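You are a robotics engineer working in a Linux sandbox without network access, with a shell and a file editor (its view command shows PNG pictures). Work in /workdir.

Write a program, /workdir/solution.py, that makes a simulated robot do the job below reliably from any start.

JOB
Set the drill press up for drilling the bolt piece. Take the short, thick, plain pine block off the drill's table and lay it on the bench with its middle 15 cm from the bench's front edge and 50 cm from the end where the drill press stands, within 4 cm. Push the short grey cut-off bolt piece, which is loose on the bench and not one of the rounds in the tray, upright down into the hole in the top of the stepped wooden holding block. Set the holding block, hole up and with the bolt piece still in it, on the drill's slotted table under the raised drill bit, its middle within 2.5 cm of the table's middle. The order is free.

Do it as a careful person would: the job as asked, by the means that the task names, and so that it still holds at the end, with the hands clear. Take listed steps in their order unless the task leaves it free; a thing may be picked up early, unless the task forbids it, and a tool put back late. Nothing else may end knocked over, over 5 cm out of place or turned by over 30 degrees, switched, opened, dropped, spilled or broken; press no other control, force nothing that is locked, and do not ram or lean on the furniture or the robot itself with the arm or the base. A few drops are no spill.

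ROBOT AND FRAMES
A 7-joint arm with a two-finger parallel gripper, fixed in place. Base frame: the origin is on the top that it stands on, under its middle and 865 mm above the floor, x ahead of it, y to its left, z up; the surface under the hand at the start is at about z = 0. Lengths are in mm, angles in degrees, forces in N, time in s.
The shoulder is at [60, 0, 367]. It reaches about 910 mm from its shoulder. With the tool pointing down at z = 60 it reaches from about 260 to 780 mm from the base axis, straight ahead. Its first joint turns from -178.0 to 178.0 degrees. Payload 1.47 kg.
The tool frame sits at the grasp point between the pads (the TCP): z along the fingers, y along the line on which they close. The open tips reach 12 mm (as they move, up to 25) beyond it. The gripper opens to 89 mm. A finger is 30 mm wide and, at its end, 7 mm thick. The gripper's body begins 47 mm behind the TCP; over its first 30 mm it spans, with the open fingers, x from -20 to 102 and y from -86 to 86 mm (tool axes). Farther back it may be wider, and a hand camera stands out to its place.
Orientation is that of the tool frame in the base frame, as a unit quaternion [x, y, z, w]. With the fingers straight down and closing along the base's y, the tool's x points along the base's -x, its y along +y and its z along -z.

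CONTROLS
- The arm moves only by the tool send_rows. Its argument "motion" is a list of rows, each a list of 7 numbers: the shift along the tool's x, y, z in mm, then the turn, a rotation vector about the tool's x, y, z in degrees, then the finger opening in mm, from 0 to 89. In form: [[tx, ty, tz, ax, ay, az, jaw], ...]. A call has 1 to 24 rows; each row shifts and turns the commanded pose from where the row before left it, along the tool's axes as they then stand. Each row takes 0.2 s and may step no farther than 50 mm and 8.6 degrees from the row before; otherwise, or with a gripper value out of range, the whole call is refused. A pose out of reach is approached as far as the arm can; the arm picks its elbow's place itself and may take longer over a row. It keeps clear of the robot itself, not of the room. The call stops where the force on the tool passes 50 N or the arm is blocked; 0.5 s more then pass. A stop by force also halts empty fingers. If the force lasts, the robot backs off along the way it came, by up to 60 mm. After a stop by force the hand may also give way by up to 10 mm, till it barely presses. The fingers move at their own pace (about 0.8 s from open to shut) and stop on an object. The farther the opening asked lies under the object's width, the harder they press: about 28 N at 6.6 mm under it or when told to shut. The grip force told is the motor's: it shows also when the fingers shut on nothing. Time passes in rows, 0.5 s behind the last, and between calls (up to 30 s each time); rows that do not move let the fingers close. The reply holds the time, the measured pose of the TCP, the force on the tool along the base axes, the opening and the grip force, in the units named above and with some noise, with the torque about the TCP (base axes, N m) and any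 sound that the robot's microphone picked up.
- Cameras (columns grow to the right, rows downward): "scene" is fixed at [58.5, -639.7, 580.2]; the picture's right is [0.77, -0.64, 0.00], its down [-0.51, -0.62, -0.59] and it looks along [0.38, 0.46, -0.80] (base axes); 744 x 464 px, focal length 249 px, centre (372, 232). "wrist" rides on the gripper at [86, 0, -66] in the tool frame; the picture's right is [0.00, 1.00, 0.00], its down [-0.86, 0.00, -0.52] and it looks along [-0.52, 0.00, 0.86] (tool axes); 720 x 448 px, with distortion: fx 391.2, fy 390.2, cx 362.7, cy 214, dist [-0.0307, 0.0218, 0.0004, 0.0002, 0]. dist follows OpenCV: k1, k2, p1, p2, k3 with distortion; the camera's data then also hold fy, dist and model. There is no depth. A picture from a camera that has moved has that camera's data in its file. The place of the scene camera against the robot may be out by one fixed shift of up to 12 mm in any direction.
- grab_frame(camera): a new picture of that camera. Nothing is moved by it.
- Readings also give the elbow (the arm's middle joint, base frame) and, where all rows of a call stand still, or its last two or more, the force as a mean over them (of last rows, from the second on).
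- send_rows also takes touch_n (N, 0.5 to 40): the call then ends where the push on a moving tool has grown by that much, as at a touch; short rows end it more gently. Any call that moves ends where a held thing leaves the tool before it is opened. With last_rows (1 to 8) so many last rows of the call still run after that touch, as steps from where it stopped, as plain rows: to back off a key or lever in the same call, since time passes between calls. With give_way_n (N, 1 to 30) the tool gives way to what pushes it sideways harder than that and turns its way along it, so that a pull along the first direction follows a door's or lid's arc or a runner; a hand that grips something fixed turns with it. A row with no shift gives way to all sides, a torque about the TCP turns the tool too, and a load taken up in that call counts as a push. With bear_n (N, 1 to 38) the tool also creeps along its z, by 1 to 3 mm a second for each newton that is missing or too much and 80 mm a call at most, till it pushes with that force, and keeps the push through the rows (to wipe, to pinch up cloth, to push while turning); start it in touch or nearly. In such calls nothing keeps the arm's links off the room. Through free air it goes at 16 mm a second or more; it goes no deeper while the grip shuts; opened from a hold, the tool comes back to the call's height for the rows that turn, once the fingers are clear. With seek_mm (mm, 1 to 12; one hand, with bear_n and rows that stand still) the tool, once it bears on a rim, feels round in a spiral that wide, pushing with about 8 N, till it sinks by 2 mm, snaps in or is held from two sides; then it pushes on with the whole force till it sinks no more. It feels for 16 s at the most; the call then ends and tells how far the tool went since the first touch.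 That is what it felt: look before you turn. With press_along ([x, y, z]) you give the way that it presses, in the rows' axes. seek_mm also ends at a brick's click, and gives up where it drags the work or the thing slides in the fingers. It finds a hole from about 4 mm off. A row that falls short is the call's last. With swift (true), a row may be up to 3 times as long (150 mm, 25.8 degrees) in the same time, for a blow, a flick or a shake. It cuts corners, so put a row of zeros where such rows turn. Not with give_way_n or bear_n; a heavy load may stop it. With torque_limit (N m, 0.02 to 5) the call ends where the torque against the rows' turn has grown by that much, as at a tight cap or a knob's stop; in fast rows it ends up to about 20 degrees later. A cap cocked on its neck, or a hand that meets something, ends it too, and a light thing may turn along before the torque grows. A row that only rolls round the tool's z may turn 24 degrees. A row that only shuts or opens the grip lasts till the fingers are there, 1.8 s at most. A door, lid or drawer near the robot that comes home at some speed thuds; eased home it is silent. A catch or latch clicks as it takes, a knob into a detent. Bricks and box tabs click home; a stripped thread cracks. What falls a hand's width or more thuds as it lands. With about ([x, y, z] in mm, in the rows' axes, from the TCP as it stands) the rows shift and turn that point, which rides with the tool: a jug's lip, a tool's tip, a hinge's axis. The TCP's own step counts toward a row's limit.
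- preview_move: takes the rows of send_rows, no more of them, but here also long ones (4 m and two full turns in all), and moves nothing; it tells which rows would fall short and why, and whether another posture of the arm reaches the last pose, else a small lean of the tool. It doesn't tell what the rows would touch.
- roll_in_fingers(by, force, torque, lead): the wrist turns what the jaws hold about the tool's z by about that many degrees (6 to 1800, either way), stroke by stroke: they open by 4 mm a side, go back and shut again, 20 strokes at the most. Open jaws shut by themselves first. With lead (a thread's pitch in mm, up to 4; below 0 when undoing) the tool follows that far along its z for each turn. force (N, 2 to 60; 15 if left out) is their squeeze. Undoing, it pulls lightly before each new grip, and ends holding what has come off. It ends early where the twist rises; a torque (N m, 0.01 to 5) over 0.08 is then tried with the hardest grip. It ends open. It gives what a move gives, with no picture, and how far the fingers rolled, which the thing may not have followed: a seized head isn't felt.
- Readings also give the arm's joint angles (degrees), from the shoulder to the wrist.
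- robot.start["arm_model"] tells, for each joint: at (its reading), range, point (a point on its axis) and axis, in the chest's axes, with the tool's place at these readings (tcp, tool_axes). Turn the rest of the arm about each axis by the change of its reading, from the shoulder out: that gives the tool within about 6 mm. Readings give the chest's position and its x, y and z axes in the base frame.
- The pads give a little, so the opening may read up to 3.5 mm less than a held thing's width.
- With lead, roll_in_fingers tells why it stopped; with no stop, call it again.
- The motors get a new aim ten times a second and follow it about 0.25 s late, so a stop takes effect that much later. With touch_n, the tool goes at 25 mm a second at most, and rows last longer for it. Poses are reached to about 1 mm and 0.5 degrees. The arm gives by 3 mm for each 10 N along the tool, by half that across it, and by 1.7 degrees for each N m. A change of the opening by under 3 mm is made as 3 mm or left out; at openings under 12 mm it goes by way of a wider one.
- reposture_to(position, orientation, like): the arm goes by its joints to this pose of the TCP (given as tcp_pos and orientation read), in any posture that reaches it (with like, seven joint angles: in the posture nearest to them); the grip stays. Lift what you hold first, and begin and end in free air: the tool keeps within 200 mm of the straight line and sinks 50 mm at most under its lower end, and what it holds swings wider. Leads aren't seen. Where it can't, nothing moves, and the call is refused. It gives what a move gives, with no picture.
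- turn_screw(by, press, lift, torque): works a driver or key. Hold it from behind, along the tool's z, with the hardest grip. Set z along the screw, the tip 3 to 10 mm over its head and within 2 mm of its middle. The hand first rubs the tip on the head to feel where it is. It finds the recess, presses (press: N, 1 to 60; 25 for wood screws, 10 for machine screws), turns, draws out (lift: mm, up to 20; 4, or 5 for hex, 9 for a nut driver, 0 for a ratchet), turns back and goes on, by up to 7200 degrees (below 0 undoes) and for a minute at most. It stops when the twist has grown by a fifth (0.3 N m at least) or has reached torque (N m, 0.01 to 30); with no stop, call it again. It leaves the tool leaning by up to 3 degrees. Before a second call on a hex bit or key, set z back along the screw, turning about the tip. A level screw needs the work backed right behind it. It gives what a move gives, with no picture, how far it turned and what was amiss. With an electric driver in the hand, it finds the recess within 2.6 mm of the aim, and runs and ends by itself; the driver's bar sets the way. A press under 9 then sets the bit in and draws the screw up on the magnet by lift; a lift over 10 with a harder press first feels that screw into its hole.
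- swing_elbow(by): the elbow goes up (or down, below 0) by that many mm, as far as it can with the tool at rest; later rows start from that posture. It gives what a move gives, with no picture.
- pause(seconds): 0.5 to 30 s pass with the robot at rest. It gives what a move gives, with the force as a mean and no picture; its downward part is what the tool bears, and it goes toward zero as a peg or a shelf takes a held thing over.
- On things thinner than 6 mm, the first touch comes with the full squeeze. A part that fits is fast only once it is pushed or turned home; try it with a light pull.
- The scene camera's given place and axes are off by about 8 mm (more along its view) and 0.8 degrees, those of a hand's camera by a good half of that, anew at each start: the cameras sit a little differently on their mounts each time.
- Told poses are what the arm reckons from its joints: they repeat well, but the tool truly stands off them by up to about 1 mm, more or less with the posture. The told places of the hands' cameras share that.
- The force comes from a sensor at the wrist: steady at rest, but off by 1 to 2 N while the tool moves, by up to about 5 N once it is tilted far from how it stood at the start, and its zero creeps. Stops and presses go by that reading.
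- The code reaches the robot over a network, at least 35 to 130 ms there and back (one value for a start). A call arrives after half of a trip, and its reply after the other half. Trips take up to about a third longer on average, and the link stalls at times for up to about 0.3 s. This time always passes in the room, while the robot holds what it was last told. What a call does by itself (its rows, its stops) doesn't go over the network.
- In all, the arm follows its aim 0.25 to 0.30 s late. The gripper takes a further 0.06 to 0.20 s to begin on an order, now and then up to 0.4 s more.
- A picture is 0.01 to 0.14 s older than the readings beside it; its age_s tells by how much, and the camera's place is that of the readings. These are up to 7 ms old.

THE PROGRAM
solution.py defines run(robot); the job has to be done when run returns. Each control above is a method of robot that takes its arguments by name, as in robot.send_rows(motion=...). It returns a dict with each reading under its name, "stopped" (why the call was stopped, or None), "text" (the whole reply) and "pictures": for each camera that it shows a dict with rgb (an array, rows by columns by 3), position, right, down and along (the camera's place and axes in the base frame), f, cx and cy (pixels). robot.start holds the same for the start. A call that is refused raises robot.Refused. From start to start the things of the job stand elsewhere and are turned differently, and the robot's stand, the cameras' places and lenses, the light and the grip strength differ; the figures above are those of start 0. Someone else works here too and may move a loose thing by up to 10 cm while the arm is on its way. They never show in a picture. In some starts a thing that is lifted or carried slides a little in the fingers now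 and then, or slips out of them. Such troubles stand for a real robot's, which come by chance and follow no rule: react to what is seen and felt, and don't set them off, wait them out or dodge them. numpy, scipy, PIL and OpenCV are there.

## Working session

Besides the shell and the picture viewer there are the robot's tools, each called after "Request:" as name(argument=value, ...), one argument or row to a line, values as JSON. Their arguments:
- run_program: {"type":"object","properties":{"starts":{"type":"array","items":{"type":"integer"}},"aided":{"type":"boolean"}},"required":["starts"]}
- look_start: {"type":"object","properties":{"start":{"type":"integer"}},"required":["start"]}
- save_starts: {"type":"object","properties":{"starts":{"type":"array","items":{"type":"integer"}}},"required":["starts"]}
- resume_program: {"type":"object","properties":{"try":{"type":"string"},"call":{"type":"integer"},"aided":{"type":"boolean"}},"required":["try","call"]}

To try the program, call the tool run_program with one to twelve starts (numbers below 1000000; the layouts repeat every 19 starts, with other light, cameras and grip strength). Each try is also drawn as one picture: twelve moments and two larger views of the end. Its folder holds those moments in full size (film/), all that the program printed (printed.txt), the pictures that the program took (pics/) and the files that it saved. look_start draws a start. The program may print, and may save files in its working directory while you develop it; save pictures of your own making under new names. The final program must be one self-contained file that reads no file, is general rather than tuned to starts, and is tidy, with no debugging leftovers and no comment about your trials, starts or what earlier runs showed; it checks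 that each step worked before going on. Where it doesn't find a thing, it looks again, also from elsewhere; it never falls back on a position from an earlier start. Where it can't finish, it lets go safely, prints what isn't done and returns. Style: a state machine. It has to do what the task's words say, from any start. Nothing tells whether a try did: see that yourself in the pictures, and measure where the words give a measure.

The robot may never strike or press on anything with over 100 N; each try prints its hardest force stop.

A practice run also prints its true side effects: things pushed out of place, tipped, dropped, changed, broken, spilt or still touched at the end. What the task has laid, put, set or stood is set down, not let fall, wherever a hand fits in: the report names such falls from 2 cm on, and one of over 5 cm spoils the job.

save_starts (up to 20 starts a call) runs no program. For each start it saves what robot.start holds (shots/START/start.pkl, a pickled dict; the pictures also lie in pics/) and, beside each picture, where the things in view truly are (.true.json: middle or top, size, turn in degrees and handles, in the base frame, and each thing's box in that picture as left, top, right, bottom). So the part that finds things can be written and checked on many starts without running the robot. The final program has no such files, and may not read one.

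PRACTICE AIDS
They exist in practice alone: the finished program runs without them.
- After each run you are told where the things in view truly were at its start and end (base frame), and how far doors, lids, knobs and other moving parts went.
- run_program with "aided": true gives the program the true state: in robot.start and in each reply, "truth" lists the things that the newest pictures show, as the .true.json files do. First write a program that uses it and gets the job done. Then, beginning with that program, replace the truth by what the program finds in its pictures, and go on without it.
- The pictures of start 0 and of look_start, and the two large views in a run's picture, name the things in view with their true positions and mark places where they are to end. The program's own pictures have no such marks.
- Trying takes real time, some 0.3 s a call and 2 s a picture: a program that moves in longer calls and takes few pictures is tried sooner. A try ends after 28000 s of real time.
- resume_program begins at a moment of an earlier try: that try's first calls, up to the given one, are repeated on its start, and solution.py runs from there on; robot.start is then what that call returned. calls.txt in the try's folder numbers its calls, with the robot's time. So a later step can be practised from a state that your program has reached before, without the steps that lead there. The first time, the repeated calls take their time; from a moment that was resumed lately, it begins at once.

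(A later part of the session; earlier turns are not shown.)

```bash
cd /workdir && cat src/vis2.py; cat src/dev.py; cat replay.py; cat geo.py
```

```text
def ramp(values, zero, one):
    return np.clip((values - zero) / (one - zero), 0.0, 1.0)


class Colours:
    """Tells materials apart by how they differ from the bench top, whatever the light and colour cast."""

    def __init__(self, views):
        warmth = np.concatenate([blur(v.warmth, 3)[v.unhidden(7)] for v in views])
        light = np.concatenate([v.light[v.unhidden(7)] for v in views])
        bench = np.abs(warmth - np.percentile(warmth, 90)) < 0.08
        self.warmth, self.light = float(np.median(warmth[bench])), float(np.median(light[bench]))

    def paleness(self, view):
        return self.warmth - view.warmth

    def bench(self, view):
        return ramp(self.paleness(view), 0.24, 0.14)

    def grey(self, view):
        return ramp(self.paleness(view), 0.3, 0.55)

    def deal(self, view):
        """The holding block's wood."""
        pale = self.paleness(view)
        return ramp(pale, 0.12, 0.28) * ramp(pale, 0.6, 0.48)

    def pine(self, view):
        pale = self.paleness(view)
        return ramp(pale, 0.06, 0.16) * ramp(pale, 0.42, 0.32) * ramp(view.light - self.light, -0.7, -0.3)

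    def bright(self, view):
        """Either wood, as against the drill's dark table."""
        return ramp(view.light - self.light, -0.45, 0.1) * ramp(self.paleness(view), 0.55, 0.45)


class Bench:
    """The bench's frame: from its front corner at the drill's end, u runs out over that end and v to the back."""

    def __init__(self, corner, yaw):
        self.corner, self.yaw = corner, yaw
        self.u, self.v = heading(yaw), heading(yaw + 90)

    def place(self, u, v, z=0.0):
        return self.corner + u * self.u + v * self.v + z * UP

    def local(self, points):
        return (np.asarray(points) - self.corner) @ np.column_stack([self.u, self.v, UP])


def find_bench(views, colours):
    """The square corner that best parts the bench top from the floor, or None if none is in view."""
    grid = Grid((0, 0), 1200, 4.0)
    top, floor = np.zeros((2, grid.size, grid.size), bool)
    for view in views:
        seen, pale = view.unhidden(7), blur(colours.paleness(view), 1.5)
        wood, stone = grid.draw(view, 0.0, seen & (pale < 0.15), seen & (pale > 0.58))
        top, floor = top | (wood > 0.5), floor | (stone > 0.5)
    top &= ~floor
    points = grid.xy[top | floor]

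    def best_corner(yaw, step, floor_cost):
        worth = np.where(top, 1.0, -floor_cost)[top | floor]
        axes = np.column_stack([-heading(yaw), heading(yaw + 90)])
        size = int(3600 / step)
        cells = ((1800 - points @ axes[:2]) / step).astype(int)
        total = np.bincount(cells @ (size, 1), worth, size * size).reshape(size, size).cumsum(0).cumsum(1)
        cell = np.array(np.unravel_index(total.argmax(), total.shape))
        return total.max(), yaw, axes @ (1800 - (cell + 1) * step)

    _, yaw, _ = max(best_corner(a, 12.0, 0.3) for a in range(-180, 180, 3))
    _, yaw, corner = max(best_corner(yaw + a, 3.0, 0.6) for a in np.arange(-3, 3.1, 0.25))
    bench = Bench(corner, yaw)

    def share(mask, places):
        cells = np.clip(np.round(grid.cell([bench.place(*p) for p in places])).astype(int), 0, grid.size - 1)
        return mask[cells[:, 1], cells[:, 0]].mean()

    along = np.arange(20, 300, 10)
    sides = [share(top, [(-15, s) for s in along]), share(floor, [(20, s) for s in along]),
             share(top, [(-s, 15) for s in along]), share(floor, [(-s, -20) for s in along])]
    return bench if min(sides) > 0.5 else None


class Shape:
    """A thing's outline from above: level faces (x from, x to, half width, height) in a row along its x."""

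    def __init__(self, *faces):
        self.faces = faces
        self.size = np.array([faces[-1][1] - faces[0][0], 2 * max(f[2] for f in faces), max(f[3] for f in faces)])
        rim = []
        for x0, x1, half, z in faces:
            rim += [(x, s * half, z, 0, s) for s in (-1, 1) for x in np.linspace(x0 + 5, x1 - 5, 18 // len(faces))]
        for x, (_, _, half, z), s in ((faces[0][0], faces[0], -1), (faces[-1][1], faces[-1], 1)):
            rim += [(x, y, z, s, 0) for y in np.linspace(5 - half, half - 5, 12)]
        rim = np.array(rim, float)
        self.rim, self.heights, self.normals = rim[:, 0] + 1j * rim[:, 1], rim[:, 2], rim[:, 3] + 1j * rim[:, 4]


class Sighting:
    """A thing of some shape as found: the middle of its underside, its turn, and how well it fitted."""

    def __init__(self, shape, middle, yaw, score=1.0):
        self.shape, self.middle, self.yaw, self.score = shape, np.asarray(middle, float), float(yaw), float(score)


def sample(view, image, xy, z):
    """Values of an image at points whose level places are given as complex numbers."""
    px = view.pixel(np.stack(np.broadcast_arrays(xy.real, xy.imag, z), -1)).astype(np.float32)
    return np.concatenate([cv2.remap(image, px[i:i + 30000], None, cv2.INTER_LINEAR) for i in range(0, len(px), 30000)])


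def outline_contrast(view, image, shape, floor, poses, offset):
    """For each pose (x, y, yaw), how much more evidence lies just inside the outline than just outside."""
    turn = np.exp(1j * np.radians(poses[:, 2:]))
    rim, normals = poses[:, :1] + 1j * poses[:, 1:2] + turn * shape.rim, turn * shape.normals
    facing = ((complex(*view.eye[:2]) - rim) * normals.conj()).real > 0
    inner = sample(view, image, rim - offset * normals, floor + shape.heights)
    outer = sample(view, image, rim + offset * normals, floor + np.where(facing, 0.0, shape.heights))
    seen = inner[..., 1] * outer[..., 1]
    return ((inner[..., 0] - outer[..., 0]) * seen).mean(1) / np.maximum(seen.mean(1), 0.6)


def fit_shape(view, evidence, shape, near, reach, yaws=range(-90, 90, 10)):
    """The best pose of a shape that stands at the height of near and within reach of it."""
    image = np.dstack([evidence, view.unhidden()]).astype(np.float32)
    places = Grid(near, reach, 7.0).xy.reshape(-1, 2)
    spread = places[:, :1] + 1j * places[:, 1:] + 0.3 * shape.size[1] * np.array([1, 1j, -1, -1j])
    tops = sample(view, blur(evidence, 3), spread, near[2] + shape.size[2]).mean(1)
    places = places[tops >= min(0.3, tops.max())]
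    poses = np.array([(x, y, yaw) for x, y in places for yaw in yaws], float)
    nudges = np.array(list(itertools.product(range(-2, 3), repeat=3)), float)
    for offset, keep, step in ((7.0, 12, 2.0), (4.0, 3, 1.0), (2.5, 1, 0.4), (2.5, 1, 0.0)):
        score = sum(outline_contrast(view, image, shape, near[2], poses, o) for o in (offset, 0.4 * offset)) / 2
        poses = (poses[np.argsort(-score)[:keep], None] + step * nudges).reshape(-1, 3)
    return Sighting(shape, at(poses[0], near[2]), poses[0, 2], score.max())


TABLE_HEIGHT = 135.0
TABLE_HALF = (81, 83)
TABLE_SLOT_EDGES = (-57, -44, 53, 65)
BLOCK_HEIGHT = 46.5
BOLT_WIDTH, BOLT_LENGTH = 9.7, 26.6
BOLT_CAP = 23.0            # height of the middle of a standing bolt piece's grey top
SEATED_HEIGHT = 49.6       # of the bolt piece's top when it is home in the holding block
BLOCK = Shape((-86.5, -31, 24, 19), (-31, 31, 23.5, BLOCK_HEIGHT), (31, 86.5, 24, 19))
PINE = Shape((-37.5, 37.5, 22.5, 32))
PINE_ON_EDGE = Shape((-37.5, 37.5, 16, 45))
PINE_ON_END = Shape((-22.5, 22.5, 16, 75))
BOLT = Shape((-5, 5, 5, BOLT_LENGTH))
BOLT_LYING = Shape((-BOLT_LENGTH / 2, BOLT_LENGTH / 2, 5, BOLT_WIDTH))


def find_table(views, bench):
    """The middle of the drill's table, by its outline and slots; also how well these fitted."""
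    step = 1.5
    us, vs = np.arange(-330, 130, step), np.arange(50, 850, step)
    plane = bench.place(us[None, :, None], vs[:, None, None], TABLE_HEIGHT)
    edges, count = np.zeros((2,) + plane.shape[:2], np.float32), np.zeros(plane.shape[:2], np.float32)
    for view in views:
        px = view.pixel(plane).astype(np.float32)
        light, seen = (cv2.remap(np.float32(i), px, None, cv2.INTER_LINEAR) for i in (view.light, view.unhidden(5)))
        seen = shrink(seen > 0.99, 12)
        slopes = cv2.blur(np.gradient(light, axis=1), (1, 21)), cv2.blur(np.gradient(light, axis=0), (21, 1))
        edges += np.minimum(np.abs(slopes) / 0.08, 1.0) * seen
        count += seen
    half_u, half_v = (int(round(h / step)) for h in TABLE_HALF)
    lines = np.zeros((2, 2 * half_v + 1, 2 * half_u + 1), np.float32)
    lines[0, :, [0, -1]] = lines[1, [0, -1]] = 1
    lines[0, 12:-12, [half_u + int(round(u / step)) for u in TABLE_SLOT_EDGES]] = 1
    edges /= np.maximum(count, 1)
    score = sum(cv2.filter2D(blur(e, 0.8) - blur(e, 6), -1, k / k.sum()) for e, k in zip(edges, lines))
    row, col = np.unravel_index(score.argmax(), score.shape)
    return plane[row, col], float(score.max())


class Spot:
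    """A small grey patch in a picture, with its size in mm and whether bare wood lies all round it."""

    def __init__(self, view, pixels, z, alone):
        self.view, self.pixels, self.alone = view, pixels, alone
        rays = view.ray(pixels)
        rays /= np.linalg.norm(rays, axis=1)[:, None]
        spread = np.linalg.eigvalsh(np.cov(rays.T))[1:].clip(0)
        self.width, self.length = 4 * np.sqrt(spread) * np.linalg.norm(self.place(z) - view.eye)

    def place(self, z):
        return self.view.point(self.pixels.mean(0), z)


def grey_spots(view, colours, z=15.0, level=0.4):
    """All patches that have about the size and colour of the bolt piece, standing or lying."""
    pale, seen = colours.paleness(view), view.unhidden()
    seen[[0, -1]] = seen[:, [0, -1]] = False
    _, things, sizes, _ = cv2.connectedComponentsWithStats(np.uint8(grow((pale > 0.17) | ~seen, 1)))
    count, labels, stats, _ = cv2.connectedComponentsWithStats(np.uint8(grow(shrink((pale > level) & seen, 1), 1)))
    spots = []
    for label in range(1, count):
        left, top, width, height, area = stats[label]
        if not 12 < area < 8000:
            continue
        rows, cols = (np.argwhere(labels[top:top + height, left:left + width] == label) + (top, left)).T
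        alone = sizes[things[rows[0], cols[0]], 4] < 2.2 * area + 70
        spot = Spot(view, np.column_stack([cols, rows]), z, alone)
        if 5 < spot.width < 12.5 and 6 < spot.length < 38 and np.percentile(pale[rows, cols], 80) > 0.56:
            spots.append(spot)
    return spots


def best_match(view, evidence, near, reach, *rings):
    """Where, at the height of near, the evidence best fits rings given as (inner radius, outer radius, weight)."""
    grid = Grid(near, reach + 7, 0.2)
    image, seen = grid.draw(view, near[2], evidence, view.unhidden(1))
    radius = np.hypot(*np.mgrid[-33:34, -33:34]) * grid.step
    masks = [((radius >= inner) & (radius < outer), weight) for inner, outer, weight in rings]
    score = cv2.filter2D(image * seen + 0.2 * (1 - seen), -1, sum(m * weight / m.sum() for m, weight in masks))
    score[np.linalg.norm(grid.xy - near[:2], axis=2) > reach] = -1
    return at(grid.xy[np.unravel_index(score.argmax(), score.shape)], near[2]), float(score.max())


def find_hole(view, colours, near, reach):
    """The mouth of the hole in the holding block's top, or None."""
    around = cv2.medianBlur(np.uint8(np.clip(view.light * 45, 0, 255)), 61) / 45
    place, score = best_match(view, ramp(view.light - around, 0.0, -0.6), near, reach, (3.4, 4.9, 1), (4.9, 6.4, -1))
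    _, wood = best_match(view, colours.deal(view), place, 0.5, (5.4, 6.6, 1))
    return place if score > 0.33 and wood > 0.6 else None


def find_bolt_top(view, colours, near, reach):
    """The bolt piece's grey top as it shows against the holding block, or None."""
    place, score = best_match(view, ramp(colours.paleness(view), 0.45, 0.62), near, reach, (0, 3, 1))
    return place if score > 0.6 else None


# ---------------- dev only
import pickle, traceback, builtins, time
np.set_printoptions(precision=1, suppress=True, linewidth=200)
_run = run
class _Spy:
    def __init__(s, r):
        s._r = r; s.start = r.start; s.Refused = r.Refused; s.log = []; s.out = open('trace.txt', 'w'); s.job = None; s.T = {}; s.n = 0
    def w(s, *a): builtins.print(*a, file=s.out, flush=True)
    def loc(s, p): return s.job.bench.local(p) if s.job and s.job.bench else np.array(p)
    def __getattr__(s, name):
        def f(**k):
            s.n += 1
            try: d = getattr(s._r, name)(**k)
            except s.Refused as e:
                s.log.append((name, k, str(e))); s.w(s.n, name, 'REFUSED', str(e)[:150], k.get('position'), np.array(k.get('like', [0]))); raise
            s.log.append((name, k, d))
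            if name == 'grab_frame':
                o = ''
                for t in d.get('truth', []):
                    if t['name'] in ('pine packer', 'cut-off bolt piece', 'split holding block'):
                        o += ' %s %s y%.0f t%.0f' % (t['name'][:3], s.loc(t['centre']), t.get('yaw', 0), t.get('tilt', 0))
                    s.T[t['name']] = t
                s.w(s.n, 'PIC', o)
            elif name != 'pause':
                R = Rotation.from_quat(d['orientation']).as_matrix()
                s.w(s.n, name[:4], len(k.get('motion', [])), {a: b for a, b in k.items() if a in ('touch_n', 'bear_n')} or '', 't%.0f' % d['t'], s.loc(d['tcp_pos']), 'az%.0f l%.0f' % (wrap(azimuth(R[:, 1]) + 90), np.degrees(np.arctan2(R[2, 0], -R[2, 2]))),
                    'F', np.array(d['force']), 'g', d['finger_gap'], d['grasp_force'], np.round(d['joint angles']).astype(int), (d['stopped'] or '')[:70])
            return d
        return f
def run(robot):
    global print
    spy = _Spy(robot)
    print = lambda *a: (builtins.print(*a), spy.w('!!', *a))
    def wrapm(name):
        m = getattr(Job, name)
        def g(self, *a, **k):
            spy.job = self
            if name == 'note': spy.w('   note', a[0], spy.loc(a[1].middle), 'y%.1f s%.2f' % (a[1].yaw, a[1].score), a[1].shape.size)
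            else: spy.w('==', name)
            r = m(self, *a, **k)
            if name == 'survey': spy.w('   mount', self.arm.mount.round(2).tolist(), 'bench', self.bench.corner, self.bench.yaw, 'table', spy.loc(self.table))
            return r
        g.__name__ = name; setattr(Job, name, g)
    for n in 'survey note pick_up put_down recover find_bolt insert_bolt press_bolt find_pine find_block set_on_table let_go'.split(): wrapm(n)
    global find_hole
    fh = find_hole
    def find_hole(v, *a):
        r = fh(v, *a); t = spy.T.get('holding block bore')
        spy.w('   hole', r if r is None else (spy.loc(r), 'err(out,aside)', t and (r - t['top']) @ np.c_[heading(spy.job.arm.pose.az), heading(spy.job.arm.pose.az + 90)])); return r
    try: _run(spy)
    except Exception: spy.w(traceback.format_exc()); builtins.print(traceback.format_exc()[-600:])
    finally: pickle.dump((robot.start, spy.log), open('log.pkl', 'wb'))
"""replay(run, ncalls) -> Job whose robot returned the logged replies (stops when the call kind differs or at ncalls)"""
import pickle, numpy as np
exec(''.join(open(f'/workdir/src/{n}.py').read() for n in('vis1','vis2','arm','job')))
np.set_printoptions(precision=1,suppress=True,linewidth=200)
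class End(BaseException): pass
class Rep:
    class Refused(Exception): pass
    def __init__(s,run,n): s.start,s.log=pickle.load(open(f'/workdir/runs/{run}/log.pkl','rb')); s.i=0; s.n=min(n,len(s.log))
    def __getattr__(s,name):
        def f(**k):
            if s.i>=s.n or s.log[s.i][0]!=name: raise End()
            s.i+=1; d=s.log[s.i-1][2]
            if isinstance(d,str): raise s.Refused(d)
            return d
        return f
def replay(run,n=10**6):
    r=Rep(run,n); j=Job(r)
    try: j.run()
    except End: pass
    return j
def allviews(run,mount=None):
    """{call number: View} with .T truth"""
    import re,ast
    if mount is None: mount=np.array(ast.literal_eval(re.search(r'mount (\[.*?\])',open(f'/workdir/runs/{run}/trace.txt').read()).group(1)))
    st,log=pickle.load(open(f'/workdir/runs/{run}/log.pkl','rb')); out={}
    for i,(name,k,d) in enumerate(log):
        if name=='grab_frame' and 'wrist' in d['pictures']:
            v=View(d['pictures']['wrist'],np.array(st['tcp_pos']),Rotation.from_quat(st['orientation']).as_matrix(),st['finger_gap'],mount); v.T={t['name']:t for t in d.get('truth',[])}; out[i+1]=v
        elif not isinstance(d,str) and 'tcp_pos' in d: st=d
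    return out
if __name__=='__main__':
    import sys; from mont import mont
    V=allviews(sys.argv[1],np.zeros(6)); ns=[int(a) for a in sys.argv[2:]]
    mont([(255*(V[n].picture['rgb'][...,::-1]/255.)**.75).astype(np.uint8) for n in ns],min(len(ns),2 if len(ns)<5 else 3),'v/l.png',ns)
import pickle, json, sys, numpy as np
def truth(s):
    T={}
    for c in ('scene','wrist'):
        for t in json.load(open(f'shots/{s}/pics/000_{c}.true.json'))['things']: T[t['name']]=t
    return T
def frame(s):
    T=truth(s%19); t=T['pine packer']; a=np.radians(t['yaw'])
    u=np.array([np.cos(a),np.sin(a)]); v=np.array([-u[1],u[0]])
    o=np.array(t['centre'][:2])+80*u-430*v
    return o,u,v
if __name__=='__main__':
  for s in range(19):
    T=truth(s); o,u,v=frame(s)
    d=pickle.load(open(f'shots/{s}/start.pkl','rb'))
    f=lambda p: np.round([(np.array(p[:2])-o)@u,(np.array(p[:2])-o)@v])
    r=lambda p: round(np.hypot(p[0]-60,p[1]))
    b=T.get('cut-off bolt piece',{'centre':[0,0]})['centre']; h=T['split holding block']['centre']
    print(s,'sh',f([60,0]),'bolt',f(b),r(b),'blk',f(h),r(h),'table r',r(T['pine packer']['centre']),'tcp',f(d['tcp_pos']),d['joint angles'])
  T={}
  for s in range(19):
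    o,u,v=frame(s)
    for n,t in truth(s).items():
        p=t.get('centre',t.get('top')); T[n]=(np.round([(np.array(p[:2])-o)@u,(np.array(p[:2])-o)@v,p[2]]),t.get('size'))
  for n in T: print(n,T[n])
```

Request:
run_program(
  starts=[5,11],
  aided=true,
)

```text
start 5: the program ran to its end; ended at 201 s after 146 calls; force stops 0; side effects: none; picture: runs/008_start5/film.png
truly, at the start (base frame, mm): pine packer middle [764.0, -367.0, 151.0], turned -45.0 degrees; workbench top [184.0, 240.0, 0.0], turned -45.0 degrees; cut-off bolt piece middle [530.0, -147.0, 14.0], turned 165.0 degrees; holding block bore top [435.0, -385.0, 23.0], turned -45.0 degrees; split holding block middle [432.0, -381.0, 23.0], turned -45.0 degrees; top of the drill table top [778.0, -353.0, 135.0], turned -45.0 degrees; quill lock lever middle [716.0, -348.0, 407.0], turned to 90.0 degrees (shut 0.0, open 90.0); start button middle [733.0, -394.0, 424.0], slid to -0.0 (shut 0.0, open 4.0); clamp screw middle [443.0, -209.0, 13.0], turned to -0.0 degrees (shut -6120.0, open 10440.0); clamp pad middle [376.0, -142.0, 12.0], slid to 0.0 (shut -34.0, open 58.0); speed dial middle [742.0, -413.0, 454.0], turned to -0.0 degrees (shut 0.0, open 220.0); stop button middle [762.0, -419.0, 424.0], slid to -0.0 (shut 0.0, open 4.0); rusty screw clamp middle [394.0, -108.0, 12.0], turned -45.0 degrees; chuck collar middle [787.0, -360.0, 350.0], turned to -0.0 degrees (shut 0.0, open 360.0); chuck sleeve middle [787.0, -360.0, 326.0], turned to 0.0 degrees (shut -290.0, open 700.0); 9.5 mm drill bit middle [787.0, -360.0, 260.0], turned -45.0 degrees
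truly, at the end (base frame, mm): pine packer middle [270.0, -265.0, 16.0], turned 45.0 degrees; workbench top [184.0, 240.0, 0.0], turned -45.0 degrees; holding block bore top [778.0, -359.0, 157.0], turned -44.0 degrees; split holding block middle [775.0, -355.0, 158.0], turned -44.0 degrees; top of the drill table top [778.0, -353.0, 135.0], turned -45.0 degrees; clamp pad middle [376.0, -142.0, 12.0], slid to 0.0 (shut -34.0, open 58.0); clamp screw middle [443.0, -209.0, 13.0], turned to -0.0 degrees (shut -6120.0, open 10440.0); rusty screw clamp middle [394.0, -108.0, 12.0], turned -45.0 degrees; vice screw middle [248.0, 63.0, 43.0], turned to -0.0 degrees (shut -4200.0, open 3540.0); right bench drawer middle [411.0, -339.0, -122.0], slid to 0.0 (shut 0.0, open 340.0); thread tap middle [403.0, 57.0, 9.0], turned 35.0 degrees; steel round middle [578.0, -97.0, 9.0], turned 70.0 degrees
truly, parts that move: quill lock lever turns from 0 (shut) to 90 (open) degrees: 90 at the start, 90 to 90 on the way, 90 at the end; start button slides from 0 (shut) to 4 (open) mm: -0 at the start, -0 to -0 on the way, -0 at the end; clamp screw turns from -6120 (shut) to 10440 (open) degrees: -0 at the start, -0 to -0 on the way, -0 at the end; clamp pad slides from -34 (shut) to 58 (open) mm: 0 at the start, 0 to 0 on the way, 0 at the end; speed dial turns from 0 (shut) to 220 (open) degrees: -0 at the start, -0 to -0 on the way, -0 at the end; stop button slides from 0 (shut) to 4 (open) mm: -0 at the start, -0 to -0 on the way, -0 at the end; chuck collar turns from 0 (shut) to 360 (open) degrees: -0 at the start, -0 to -0 on the way, -0 at the end; chuck sleeve turns from -290 (shut) to 700 (open) degrees: 0 at the start, 0 to 0 on the way, 0 at the end
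The drill press is set up.

start 11: the program ran to its end; ended at 679 s after 571 calls; force stops 0; side effects: none; picture: runs/008_start11/film.png
truly, at the start (base frame, mm): pine packer middle [658.0, -332.0, 151.0], turned -45.0 degrees; cut-off bolt piece middle [591.0, -206.0, 14.0], turned -154.0 degrees; holding block bore top [255.0, -475.0, 23.0], turned -45.0 degrees; split holding block middle [251.0, -471.0, 23.0], turned -45.0 degrees; top of the drill table top [672.0, -318.0, 135.0], turned -45.0 degrees
truly, at the end (base frame, mm): pine packer middle [658.0, -332.0, 151.0], turned -45.0 degrees; cut-off bolt piece middle [591.0, -206.0, 14.0], turned -154.0 degrees; holding block bore top [255.0, -475.0, 23.0], turned -45.0 degrees; split holding block middle [251.0, -471.0, 23.0], turned -45.0 degrees; top of the drill table top [672.0, -318.0, 135.0], turned -45.0 degrees; 9.5 mm drill bit middle [681.0, -324.0, 260.0], turned -45.0 degrees; drill table middle [688.0, -298.0, 126.0], turned to 0.0 degrees (shut 0.0, open 60.0); right bench drawer middle [305.0, -303.0, -122.0], slid to 0.0 (shut 0.0, open 340.0); aluminium round middle [537.0, -137.0, 9.0], turned 57.0 degrees
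truly, parts that move: clamp screw turns from -6120 (shut) to 10440 (open) degrees: -0 at the start, -0 to -0 on the way, -0 at the end; drill table turns from 0 (shut) to 60 (open) degrees: 0 at the start, 0 to 0 on the way, 0 at the end; chuck collar turns from 0 (shut) to 360 (open) degrees: -0 at the start, -0 to -0 on the way, -0 at the end; chuck sleeve turns from -290 (shut) to 700 (open) degrees: 0 at the start, 0 to 0 on the way, 0 at the end; work lamp button slides from 0 (shut) to 3 (open) mm: -0 at the start, -0 to -0 on the way, -0 at the end; table collar slides from 0 (shut) to 130 (open) mm: -0 at the start, -0 to -0 on the way, -0 at the end; clamp pad slides from -34 (shut) to 58 (open) mm: 0 at the start, 0 to 0 on the way, 0 at the end; right bench drawer slides from 0 (shut) to 340 (open) mm: 0 at the start, 0 to 0 on the way, 0 at the end
find_bolt: the bolt piece is not to be seen
find_bolt: the bolt piece is not to be seen
find_bolt: the bolt piece is not to be seen
find_bolt: there is no room for a grip
find_bolt: the bolt piece is not to be seen
find_bolt: the bolt piece is not to be seen
find_bolt: the bolt piece is not to be seen
find_bolt: the bolt piece is not to be seen
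find_bolt: the bolt piece is not to be seen
find_bolt: the bolt piece is not to be seen
find_bolt: the bolt piece is not to be seen
find_bolt: the bolt piece is not to be seen
Not done: the bolt piece is not in the holding block's hole; the pine block does not lie at its place on the bench; the holding block does not stand on the middle of the drill's table
```

View /workdir/runs/008_start5/film.png

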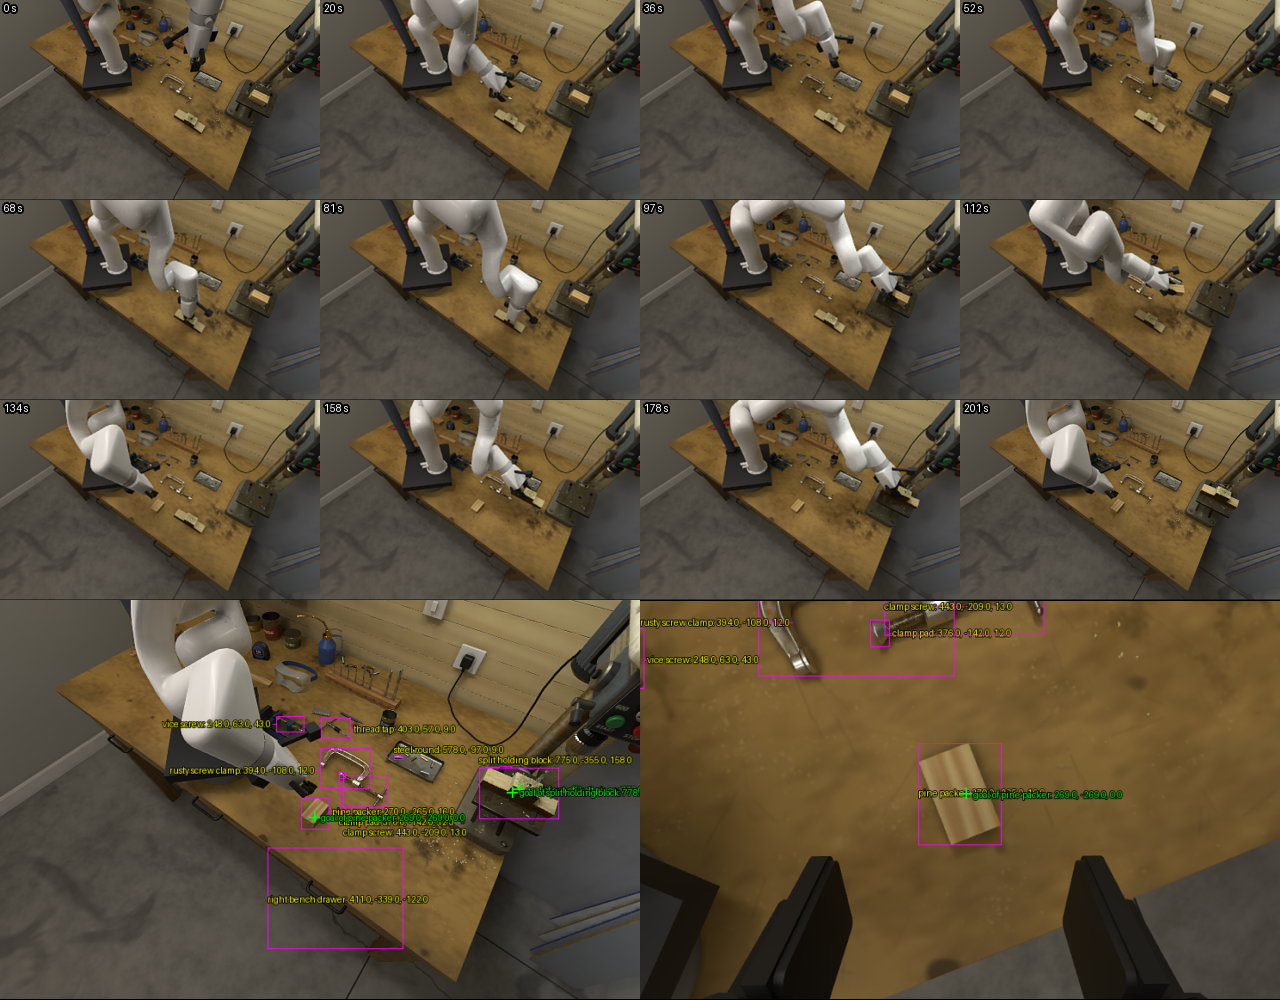

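```bash
cd /workdir; cut -c1-170 runs/008_start5/trace.txt | sed -n '18,200p'
```

```text
   note holding block [-305.7  182.9    0. ] y-46.0 s0.91 [173.   48.   46.5]
   note bolt piece [-401.  418.    0.] y0.0 s1.00 [10.  10.  26.6]
   mount [1.11, -0.7, 8.26, 0.25, 0.26, 0.06] bench [ 517.6 -725.5    0. ] -45.0 table [-81.  444.5 135. ]
== find_bolt
25 repo 0  t36 [-435.9  399.6  228.5] az-17 l31 F [-0.4  0.1  0.3] g 88.8 0.0 [-20  -5   3 156   0  -2   0] 
27 PIC  pin [-79.3 427.7 151. ] y-45 t0 cut [-400.3  417.8   14. ] y165 t0 spl [-304.1  183.1   23. ] y-45 t0
28 repo 0  t38 [-435.2  399.4  103.2] az-17 l31 F [0.1 0.4 0.4] g 88.8 0.0 [-18  24   1 153   1 -28  -1] 
30 PIC  pin [-79.3 427.7 151. ] y-45 t0 cut [-400.3  417.8   14. ] y165 t0 spl [-304.1  183.1   23. ] y-45 t0
31 repo 0  t41 [-398.4  419.7  112. ] az-17 l5 F [ 0.5  0.4 -0.2] g 88.8 0.1 [-16  24  -1 128   1  24  -1] 
33 PIC  pin [-79.3 427.7 151. ] y-45 t0 cut [-400.3  417.8   14. ] y165 t0 spl [-304.1  183.1   23. ] y-45 t0
   note bolt piece [-400.9  417.7    0. ] y0.0 s1.00 [10.  10.  26.6]
== pick_up
34 send 1  t44 [-398.3  419.1  111.7] az-17 l5 F [ 0.2  0.1 -0.2] g 31.9 0.0 [-16  24  -1 128   1  24  -1] 
35 repo 0  t45 [-400.4  418.    80.7] az-17 l0 F [ 0.7  0.1 -0.1] g 31.9 0.2 [-16  30  -1 123   1  27  -1] 
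37 PIC  pin [-79.3 427.7 151. ] y-45 t0 cut [-400.3  417.8   14. ] y165 t0 spl [-304.1  183.1   23. ] y-45 t0
   note bolt piece [-401.6  416.1    0. ] y0.0 s1.00 [10.  10.  26.6]
38 send 1  t46 [-402.4  416.4   80.5] az-18 l-0 F [0.3 0.2 0.1] g 31.9 0.0 [-16  29  -2 123   1  28  -1] 
39 send 8 {'touch_n': 8} t49 [-401.3  415.7   41.3] az-17 l0 F [0.3 0.  0.1] g 31.9 0.0 [-17  35  -1 122   2  22  -2] 
41 PIC  pin [-79.3 427.7 151. ] y-45 t0 cut [-400.3  417.8   14. ] y165 t0 spl [-304.1  183.1   23. ] y-45 t0
   note bolt piece [-402.   416.3    0. ] y0.0 s1.00 [10.  10.  26.6]
42 send 1  t51 [-401.1  415.8   41.7] az-17 l0 F [0.2 0.1 0.1] g 9.7 25.2 [-16  35  -1 122   2  22  -2] 
43 send 1  t52 [-401.1  415.8   41.7] az-17 l0 F [0.2 0.  0.2] g 9.7 24.9 [-16  35  -1 122   2  22  -2] 
44 send 4  t53 [-402.1  415.6   81.1] az-17 l-0 F [ 0.   0.1 -0.2] g 9.7 24.8 [-16  29  -1 124   2  27  -1] 
== insert_bolt
45 repo 0  t55 [-368.2  300.6   97.6] az-32 l8 F [ 0.2  0.3 -0.2] g 9.7 24.8 [-31  24  -1 133   2  16  -1] 
46 repo 0  t56 [-333.2  183.4  114.5] az-46 l15 F [ 0.1  0.  -0.1] g 9.7 25.0 [-46  22   0 135   1   8   0] 
48 PIC  pin [-79.3 427.7 151. ] y-45 t0 cut [-324.6  183.8   87. ] y137 t15 spl [-304.1  183.1   23. ] y-45 t0
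   hole (array([-299.6,  182.5,   46.5]), 'err(out,aside)', array([-0.4,  0.1]))
49 send 5 {'touch_n': 6} t60 [-323.1  181.8   98.4] az-46 l15 F [0.  0.3 0. ] g 9.7 24.8 [-46  26   0 132   1   6  -1] 
51 PIC  pin [-79.3 427.7 151. ] y-45 t0 cut [-314.   181.6   72. ] y137 t15 spl [-304.1  183.1   23. ] y-45 t0
   hole (array([-299.3,  181.9,   46.5]), 'err(out,aside)', array([-0.1, -0.4]))
52 send 5 {'touch_n': 6} t62 [-305.5  181.4   94.2] az-46 l16 F [-0.2 -0.4 -0.2] g 9.7 25.1 [-45  29  -1 128   0   7   0] 
53 send 1  t63 [-305.7  181.7   93.8] az-46 l16 F [0. 0. 0.] g 9.7 25.1 [-45  29  -1 128   0   7   0] 
54 send 13 {'touch_n': 2} t65 [-305.4  182.6   87.3] az-46 l16 F [-0.2  0.1  0.2] g 9.7 25.1 [-45  30  -1 128   0   6   0] stopped in row 10: the force on the tool change
55 send 11 {'bear_n': 3} t68 [-313.   183.    84.3] az-46 l15 F [ 0.  -0.2  0.8] g 9.7 24.4 [-46  30   0 129   1   5   0] 
56 send 11 {'bear_n': 3} t71 [-302.1  182.6   78.1] az-46 l1 F [ 0.4 -0.5 -0.3] g 9.7 25.5 [-45  35  -1 113   0  31   0] 
57 send 1  t72 [-302.1  182.6   78. ] az-46 l1 F [ 0.2 -0.2  0.1] g 18.5 0.2 [-45  35  -1 113   0  31   0] 
58 send 6  t74 [-302.6  182.4  103. ] az-46 l1 F [ 0.1 -0.1  0. ] g 18.5 0.1 [-45  32  -1 114   1  34   0] 
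== press_bolt
59 send 1  t75 [-302.6  182.4  103. ] az-46 l1 F [ 0.3  0.  -0.1] g 0.0 18.8 [-45  32  -1 114   1  34   0] 
60 repo 0  t76 [-302.9  182.4  101.3] az-46 l-0 F [ 0.1 -0.4 -0.1] g 0.0 18.7 [-45  32  -1 113   1  35  -1] 
61 send 24 {'touch_n': 10} t81 [-301.9  182.5   73.8] az-46 l0 F [ 0.1 -0.1  0.2] g 0.0 18.9 [-45  36  -1 113   1  30  -1] stopped in row 23: the force on the tool change
62 send 5  t82 [-302.8  182.9  111.3] az-46 l-0 F [0.1 0.1 0.2] g 0.0 18.7 [-45  31  -1 113   1  36  -1] 
63 repo 0  t84 [-345.2  183.8  228. ] az-46 l31 F [-0.4 -0.3  0.1] g 0.0 19.1 [-44   2  -2 148   2  -1  -2] 
65 PIC  pin [-79.3 427.7 151. ] y-45 t0 cut [-299.2  182.4   36. ] y142 t0 spl [-304.1  183.1   23. ] y-45 t0
   note holding block [-305.  183.    0.] y-46.2 s0.94 [173.   48.   46.5]
== find_pine
66 repo 0  t87 [-271.8  303.5  251.8] az-40 l46 F [-0.7  0.3  0.2] g 0.0 18.8 [ -6  16 -24 139  12 -19   1] 
67 repo 0  t88 [-199.2  424.2  275.3] az-35 l62 F [-0.7  0.5  0.1] g 0.0 18.7 [  2  34 -25 120  15 -31   7] 
69 PIC  pin [-79.3 427.7 151. ] y-45 t0 spl [-304.1  183.1   23. ] y-45 t0
   note pine block [-79.9 427.2 135. ] y-44.6 s0.98 [75. 45. 32.]
== pick_up
70 send 1  t91 [-199.   424.   275.3] az-35 l62 F [-0.8  0.7  0.1] g 67.2 0.1 [  2  34 -25 120  15 -31   7] 
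71 repo 0  t92 [-164.7  426.4  185.8] az-45 l57 F [-0.6  1.   0.4] g 67.2 0.0 [ 14  56 -42 107  10 -21  36] 
73 PIC  pin [-79.3 427.7 151. ] y-45 t0 spl [-304.1  183.1   23. ] y-45 t0
   note pine block [-79.9 426.7 135. ] y-44.8 s0.99 [75. 45. 32.]
74 send 1  t94 [-164.6  426.   185.1] az-45 l57 F [-0.6  0.6  0.2] g 67.2 0.1 [ 14  56 -42 107  10 -21  36] 
75 send 13 {'touch_n': 8} t97 [-104.5  426.4  164.6] az-45 l57 F [-0.6  0.8  0.1] g 67.2 0.1 [  4  64 -38  90   8 -16  36] 
77 PIC  pin [-79.3 427.7 151. ] y-45 t0 spl [-304.1  183.1   23. ] y-45 t0
   note pine block [-79.7 426.8 135. ] y-45.6 s0.93 [75. 45. 32.]
78 send 1  t100 [-104.5  426.1  164.9] az-45 l57 F [-0.8  0.8  0.2] g 44.7 24.0 [  4  64 -38  90   8 -16  36] 
79 send 1  t101 [-104.5  426.1  164.9] az-45 l57 F [-0.8  0.7  0.2] g 44.7 24.6 [  4  64 -38  90   8 -16  36] 
80 send 3  t102 [-105.   426.7  174.8] az-45 l57 F [-0.5  0.7 -0.5] g 44.7 24.6 [  4  63 -38  91   8 -15  36] 
== put_down
81 send 6 {'touch_n': 12} t106 [-155.4  426.9  199.9] az-45 l57 F [-0.6  0.6 -0.3] g 44.7 24.8 [ 13  54 -42 106   9 -19  34] 
82 repo 0  t107 [-182.8  405.9  195.6] az-39 l57 F [-0.7  0.4 -0.2] g 44.7 24.3 [  2  46 -28 114  12 -29  18] 
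83 repo 0  t108 [-212.2  386.3  189.6] az-33 l57 F [-0.7  0.8 -0.4] g 44.7 24.8 [-14  40 -12 122   7 -37   6] 
84 repo 0  t110 [-240.4  365.6  185.6] az-28 l57 F [-0.4  0.6  0. ] g 44.7 25.2 [-36  37   8 130   2 -43  -7] 
85 repo 0  t111 [-268.7  345.3  179.9] az-22 l57 F [-0.4  0.8 -0.4] g 44.7 24.9 [-56  38  24 136  -5 -46 -17] 
86 repo 0  t112 [-296.4  324.6  175.1] az-16 l57 F [-0.6  0.5 -0.5] g 44.7 25.3 [-77  42  39 142 -12 -45 -28] 
87 repo 0  t113 [-325.8  304.7  170.7] az-11 l57 F [-0.2  0.7 -0.1] g 44.7 24.7 [-96  48  52 147 -15 -40 -43] 
88 repo 0  t114 [-353.   283.8  165.1] az-5 l57 F [-0.4  1.   0.2] g 44.7 24.7 [-112   55   60  152  -16  -32  -57] 
89 repo 0  t115 [-382.3  263.2  160.3] az0 l57 F [-0.3  0.7  0.2] g 44.7 24.4 [-127   61   65  155  -12  -20  -72] 
90 repo 0  t117 [-411.4  228.1  140.8] az12 l57 F [0.  0.3 0.2] g 44.7 25.0 [-140   65   66  153   -9    2  -91] 
91 repo 0  t118 [-441.   193.5  122.9] az23 l57 F [-0.2  1.   0.4] g 44.7 24.3 [-144   60   65  147    3   21 -111] 
92 repo 0  t119 [-469.9  159.7  103.8] az34 l57 F [0.  0.8 0.5] g 44.7 24.6 [-139   53   58  139   10   39 -126] 
93 repo 0  t120 [-499.5  125.3   85.6] az45 l57 F [0.3 0.2 0. ] g 44.7 25.0 [-128   47   44  130   14   54 -140] 
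94 send 10 {'touch_n': 6} t123 [-500.1  125.4   37. ] az45 l57 F [0.1 0.7 0.5] g 44.7 24.5 [-124   54   39  127   12   50 -141] 
95 send 13 {'touch_n': 8} t124 [-500.7  125.4   29.9] az45 l57 F [-0.2  0.4  1.3] g 44.7 24.8 [-123   55   39  126   11   50 -142] stopped in row 7: the force on the tool
96 send 1  t126 [-500.8  125.4   29.9] az45 l57 F [0.  0.5 1.1] g 67.2 0.1 [-123   55   39  126   11   49 -142] 
97 send 6 {'touch_n': 12} t128 [-500.9   78.5   60.5] az45 l57 F [0.1 0.8 0.7] g 67.2 0.0 [-126   51   39  122   11   58 -142] 
== find_pine
98 repo 0  t130 [-505.2   87.3  102.8] az39 l50 F [-0.1  0.7  1. ] g 67.2 0.1 [-112   30   27  133   32   56 -151] 
99 repo 0  t131 [-508.4   97.1  145.1] az34 l44 F [0.  0.6 0.7] g 67.2 0.1 [ -93   13   11  141   44   58 -151] 
100 repo 0  t132 [-512.4  105.8  186.3] az29 l37 F [0.  0.6 0.6] g 67.2 0.1 [ -78   -1   -1  148   44   56 -141] 
101 repo 0  t134 [-516.   114.7  228.2] az23 l31 F [-0.1  0.5  0.5] g 67.2 0.0 [ -49  -16  -26  153   31   51 -120] 
103 PIC  pin [-500.7  150.5   16. ] y45 t0 cut [-299.2  182.4   36. ] y142 t0 spl [-304.1  183.1   23. ] y-45 t0
   note pine block [-501.3  150.7    0. ] y44.4 s0.97 [75. 45. 32.]
== find_block
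104 repo 0  t136 [-429.7  149.4  228.1] az-11 l31 F [-0.3  0.4  0.3] g 67.2 0.0 [-35 -12 -20 154  51  22 -89] 
105 repo 0  t139 [-344.   183.5  228.6] az-46 l31 F [-0.9  0.4  0.1] g 67.2 0.1 [-43   2  -3 148  -2  -1   2] 
107 PIC  pin [-500.7  150.5   16. ] y45 t0 cut [-299.2  182.4   36. ] y142 t0 spl [-304.1  183.1   23. ] y-45 t0
   note holding block [-305.7  183.2    0. ] y-46.0 s0.90 [173.   48.   46.5]
== pick_up
108 send 1  t142 [-344.   183.9  228.8] az-46 l31 F [-0.5  0.2  0.2] g 69.9 0.1 [-43   2  -3 148  -2  -1   2] 
109 repo 0  t143 [-340.8  184.1  191.8] az-46 l38 F [-0.4  0.7  0.2] g 69.9 0.1 [-45  11  -1 151  -1 -20   1] 
110 repo 0  t144 [-336.   183.8  154.7] az-46 l44 F [-0.7  0.6  0.2] g 69.9 0.0 [-44  24  -1 151   0 -39   1] 
111 repo 0  t145 [-332.5  183.2  117.7] az-46 l51 F [-0.7  0.8  0.3] g 69.9 0.0 [-44  38  -2 148   0 -56   1] 
112 repo 0  t146 [-328.9  183.7   80.4] az-46 l57 F [-0.7  0.8  0.5] g 69.9 0.0 [-44  53  -1 141   0 -70   1] 
114 PIC  pin [-500.7  150.5   16. ] y45 t0 cut [-299.2  182.4   36. ] y142 t0 spl [-304.1  183.1   23. ] y-45 t0
   note holding block [-304.3  183.2    0. ] y-46.4 s0.84 [173.   48.   46.5]
115 send 1  t148 [-327.5  183.4   79.6] az-46 l57 F [-0.7  0.7  0.4] g 69.9 0.0 [-44  53  -1 141   1 -70   1] 
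116 send 8 {'touch_n': 8} t150 [-327.4  183.7   39.8] az-46 l57 F [-0.7  0.6  0.2] g 69.9 0.1 [-44  62  -1 135   0 -73   2] 
118 PIC  pin [-500.7  150.5   16. ] y45 t0 cut [-299.2  182.4   36. ] y142 t0 spl [-304.1  183.1   23. ] y-45 t0
   note holding block [-304.3  183.2    0. ] y-46.4 s0.80 [173.   48.   46.5]
119 send 1  t153 [-327.6  183.6   39.9] az-46 l57 F [-1.   0.9  0.3] g 48.3 24.8 [-44  62  -1 135   0 -73   2] 
120 send 1  t154 [-327.6  183.6   39.9] az-46 l57 F [-0.5  0.4  0.3] g 48.3 25.2 [-44  62  -1 135   0 -73   2] 
121 send 5  t156 [-328.1  183.6   80. ] az-46 l57 F [-0.8  0.6 -1. ] g 48.3 24.9 [-44  53  -2 141   0 -71   2] 
== set_on_table
122 repo 0  t157 [-321.1  249.1  109.1] az-46 l57 F [-0.8  0.7 -1.1] g 48.3 24.6 [-18  48 -15 143  10 -64  14] 
123 repo 0  t158 [-313.7  313.8  138.9] az-46 l57 F [-0.9  0.4 -1.5] g 48.3 25.2 [  7  46 -30 142  15 -52  26] 
124 repo 0  t160 [-306.7  380.1  167.8] az-45 l57 F [-1.1  0.4 -1.4] g 48.3 24.6 [ 28  46 -44 139  18 -39  33] 
125 repo 0  t161 [-299.   443.6  196.6] az-45 l57 F [-1.   0.5 -0.9] g 48.3 24.2 [ 42  50 -55 134  14 -26  43] 
126 send 21 {'touch_n': 6} t168 [-153.4  444.1  197.6] az-45 l57 F [-0.8  1.1 -1.4] g 48.3 24.9 [ 16  58 -46 103   6 -16  42] 
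127 send 17 {'touch_n': 10} t172 [-152.9  443.6  174.8] az-45 l58 F [-0.2  0.3  0.8] g 48.3 24.3 [ 15  62 -45 102   8 -19  43] stopped in row 17: the force on the tool ch
128 send 3  t174 [-154.4  444.8  179.4] az-45 l57 F [-0.8  0.4 -1.4] g 48.3 24.9 [ 16  60 -45 102   7 -18  43] 
129 send 17 {'touch_n': 6} t178 [-103.2  444.3  177.7] az-45 l57 F [-0.9  0.6 -1. ] g 48.3 24.7 [  7  65 -42  89   5 -12  42] 
130 send 8 {'touch_n': 6} t180 [-102.7  444.5  174.8] az-45 l57 F [-1.   0.6  0.2] g 48.3 24.6 [  7  65 -42  88   6 -13  42] stopped in row 6: the force on the tool chang
131 send 1  t181 [-103.8  443.9  174.8] az-45 l57 F [-0.7  0.4  0.5] g 69.5 0.1 [  7  65 -42  89   5 -12  42] 
132 send 6 {'touch_n': 12} t184 [-149.8  444.3  204.3] az-45 l57 F [-0.7  0.6  0.3] g 69.5 0.2 [ 15  57 -45 103   6 -15  41] 
== find_block
133 repo 0  t185 [-174.9  434.9  239.4] az-40 l59 F [-0.7  0.6  0.6] g 69.5 0.1 [ 13  46 -39 112  10 -24  26] 
134 repo 0  t186 [-199.6  424.   275.1] az-35 l62 F [-0.9  0.3  0.5] g 69.5 0.1 [  2  34 -25 120  15 -31   7] 
136 PIC  pin [-500.7  150.5   16. ] y45 t0 cut [-74.3 442.6 171. ] y147 t0 spl [-80. 444. 158.] y-44 t0
   note holding block [-81.1 443.5 135. ] y-44.4 s0.62 [173.   48.   46.5]
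== find_pine
137 repo 0  t189 [-219.   388.   277.2] az-28 l58 F [-0.8  0.6  0.7] g 69.5 0.0 [-31  25   7 127   8 -30  -8] 
138 repo 0  t191 [-239.1  353.6  278.8] az-21 l54 F [-1.1  0.3  0.9] g 69.5 0.0 [-67  23  37 132  -4 -24 -14] 
139 repo 0  t192 [-259.   317.8  280.2] az-13 l50 F [-0.1  1.   0.6] g 69.5 0.0 [-99  28  64 135  -7 -13 -28] 
140 repo 0  t193 [-279.6  283.3  281.3] az-6 l47 F [-0.4  0.5  0.6] g 69.5 0.0 [-117   32   77  136   -6   -1  -40] 
141 repo 0  t195 [-308.2  261.5  275.4] az-2 l45 F [-0.1  0.3  1. ] g 69.5 0.1 [-125   24   87  137   40    9  -82] 
142 repo 0  t196 [-337.4  240.2  268.8] az1 l43 F [-0.5  0.7  0.6] g 69.5 0.1 [-117   -1   71  137   72   33 -107] 
143 repo 0  t198 [-398.2  198.5  254.8] az9 l39 F [-0.3  0.5  1.1] g 69.5 0.1 [ -86   -7   29  144   63   44 -113] 
144 repo 0  t200 [-515.7  114.6  227.8] az23 l31 F [0.2 0.4 0.5] g 69.5 0.1 [ -49  -16  -26  153   31   50 -120] 
146 PIC  pin [-500.7  150.5   16. ] y45 t0 spl [-80. 444. 158.] y-44 t0
   note pine block [-501.3  150.7    0. ] y44.4 s0.96 [75. 45. 32.]
== let_go
!! The drill press is set up.
```

```bash
cd /workdir && cut -c1-170 runs/008_start11/trace.txt | sed -n '14,50p'; grep -n "note bolt" runs/008_start11/trace.txt
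```

```text
19 repo 0  t25 [ 313.2 -385.7  241.5] az-124 l0 F [ 0.2  0.1 -0.3] g 88.8 0.1 [-45   5 -12 127   1  49  67] 
21 PIC  pin [ 658. -332.  151.] y-45 t0 cut [ 591. -206.   14.] y-154 t0 spl [ 251. -471.   23.] y-45 t0
22 repo 0  t28 [ 279.  -321.6  277.9] az-56 l15 F [ 0.5 -0.2 -0.3] g 88.8 0.1 [-56 -22   0 152   0  35   0] 
24 PIC  pin [ 658. -332.  151.] y-45 t0 cut [ 591. -206.   14.] y-154 t0 spl [ 251. -471.   23.] y-45 t0
   note holding block [-268.8   44.2    0. ] y-45.2 s0.93 [173.   48.   46.5]
   note bolt piece [-217.3  472.1    0. ] y0.0 s1.00 [10.  10.  26.6]
   mount [-5.91, 1.31, 5.48, -0.03, 0.32, -0.36] bench [ 408.5 -693.3    0. ] -45.25 table [-82.5 447.5 135. ]
== find_bolt
25 repo 0  t38 [-303.8  311.8  252.9] az-39 l23 F [ 0.8 -0.1 -0.8] g 88.8 0.0 [-39 -11   3 151  -1  17   4] 
26 repo 0  t39 [-252.4  455.9  228.6] az-21 l31 F [ 1.4  0.9 -0.3] g 88.8 0.0 [-21   8   0 140   0   1   0] 
28 PIC  pin [-81.  431.6 151. ] y-45 t0 cut [-217.6  472.7   14. ] y-154 t0 spl [-268.8   44.7   23. ] y-45 t0
29 repo 0  t41 [-252.3  454.6  103.5] az-21 l31 F [ 1.   0.1 -0.7] g 88.8 0.0 [-22  30   0 138   0 -19  -1] 
31 PIC  pin [-81.  431.6 151. ] y-45 t0 cut [-217.6  472.7   14. ] y-154 t0 spl [-268.8   44.7   23. ] y-45 t0
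32 repo 0  t44 [-233.4  461.9  107.6] az-34 l18 F [ 0.6  0.3 -1.1] g 88.8 0.0 [-13  30  -8 126  -2   8  17] 
33 repo 0  t45 [-213.8  470.7  111.4] az-46 l5 F [ 0.4  0.  -0.2] g 88.8 0.1 [-18  34  -3 109  -1  32  26] 
35 PIC  pin [-81.  431.6 151. ] y-45 t0 cut [-217.6  472.7   14. ] y-154 t0 spl [-268.8   44.7   23. ] y-45 t0
36 repo 0  t48 [-245.  399.  141.] az-48 l11 F [ 0.6  0.  -0.6] g 88.8 0.0 [-21  21  -5 128  -6  21  27] 
37 repo 0  t50 [-276.5  327.8  170.7] az-50 l18 F [ 0.8  0.4 -0.6] g 88.8 0.0 [-21   9 -13 143 -14  11  29] 
38 repo 0  t51 [-307.1  256.6  198.8] az-51 l24 F [ 1.   0.2 -0.7] g 88.8 0.0 [-37  -3 -10 155 -30   4  34] 
39 repo 0  t52 [-338.3  184.8  228.3] az-53 l31 F [ 1.4 -0.2 -0.8] g 88.8 0.0 [-52 -14  -1 166  -2  -2   1] 
41 PIC  pin [-81.  431.6 151. ] y-45 t0 cut [-217.6  472.7   14. ] y-154 t0 spl [-268.8   44.7   23. ] y-45 t0
42 repo 0  t55 [-333.6  461.5  228.4] az-17 l31 F [ 1.2  1.1 -0.8] g 88.8 0.2 [-20  -4   4 154   4  -2  -3] 
44 PIC  pin [-81.  431.6 151. ] y-45 t0 cut [-217.6  472.7   14. ] y-154 t0 spl [-268.8   44.7   23. ] y-45 t0
45 repo 0  t58 [-249.6  455.5  102.8] az-21 l31 F [ 0.9 -0.3 -1.6] g 88.8 0.0 [-23  30   2 138   2 -19  -2] 
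47 PIC  pin [-81.  431.6 151. ] y-45 t0 cut [-217.6  472.7   14. ] y-154 t0 spl [-268.8   44.7   23. ] y-45 t0
48 repo 0  t60 [-230.5  464.4  107.4] az-34 l18 F [ 0.8  0.1 -1.2] g 88.8 0.1 [-12  30  -9 125  -2   8  18] 
49 repo 0  t62 [-210.8  470.8  112. ] az-46 l5 F [ 0.3 -0.6 -0.6] g 88.8 0.0 [-18  35  -4 108   0  33  26] 
51 PIC  pin [-81.  431.6 151. ] y-45 t0 cut [-217.6  472.7   14. ] y-154 t0 spl [-268.8   44.7   23. ] y-45 t0
52 repo 0  t65 [-262.5  392.   152.6] az-30 l14 F [ 0.7 -0.5 -0.7] g 88.8 0.1 [-13  16 -14 135   9  15  -4] 
53 repo 0  t67 [-314.2  313.   193.9] az-14 l24 F [ 0.8  0.2 -0.8] g 88.8 0.1 [-22  -2 -11 152  43  10 -60] 
54 repo 0  t68 [-379.4  266.4  200.3] az-6 l28 F [ 1.3 -0.1 -0.9] g 88.8 0.0 [-30 -17 -13 164  53  16 -86] 
55 repo 0  t70 [-446.   220.3  205.4] az2 l33 F [ 1.1  0.2 -0.8] g 88.8 0.0 [ -54  -31  -10  172   49   34 -106] 
56 reposture_to REFUSED it found no way there; nothing moved [171.96678783699832, -208.67108932048308, 211.20785482038264] [ -76.9  -34.4  -16.6  172.1   34.6   54.  -124
57 send 4  t71 [-510.3  172.5  211.7] az10 l37 F [ 0.7  0.8 -1. ] g 88.8 0.0 [ -86  -34   -6  172   40   57 -128] 
58 repo 0  t72 [-576.   127.1  216.8] az18 l42 F [ 0.5  0.6 -0.9] g 88.8 0.1 [ -93  -25  -23  164   24   70 -144] 
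60 PIC  pin [-81.  431.6 151. ] y-45 t0 cut [-217.6  472.7   14. ] y-154 t0 spl [-268.8   44.7   23. ] y-45 t0
61 repo 0  t76 [-517.3  216.8  234.8] az33 l39 F [ 0.2  0.3 -1.1] g 88.8 0.0 [ -56  -36  -30  167   21   63 -125] 
19:   note bolt piece [-217.3  472.1    0. ] y0.0 s1.00 [10.  10.  26.6]
192:   note bolt piece [-512.9  313.     0. ] y0.0 s1.00 [10.  10.  26.6]
```

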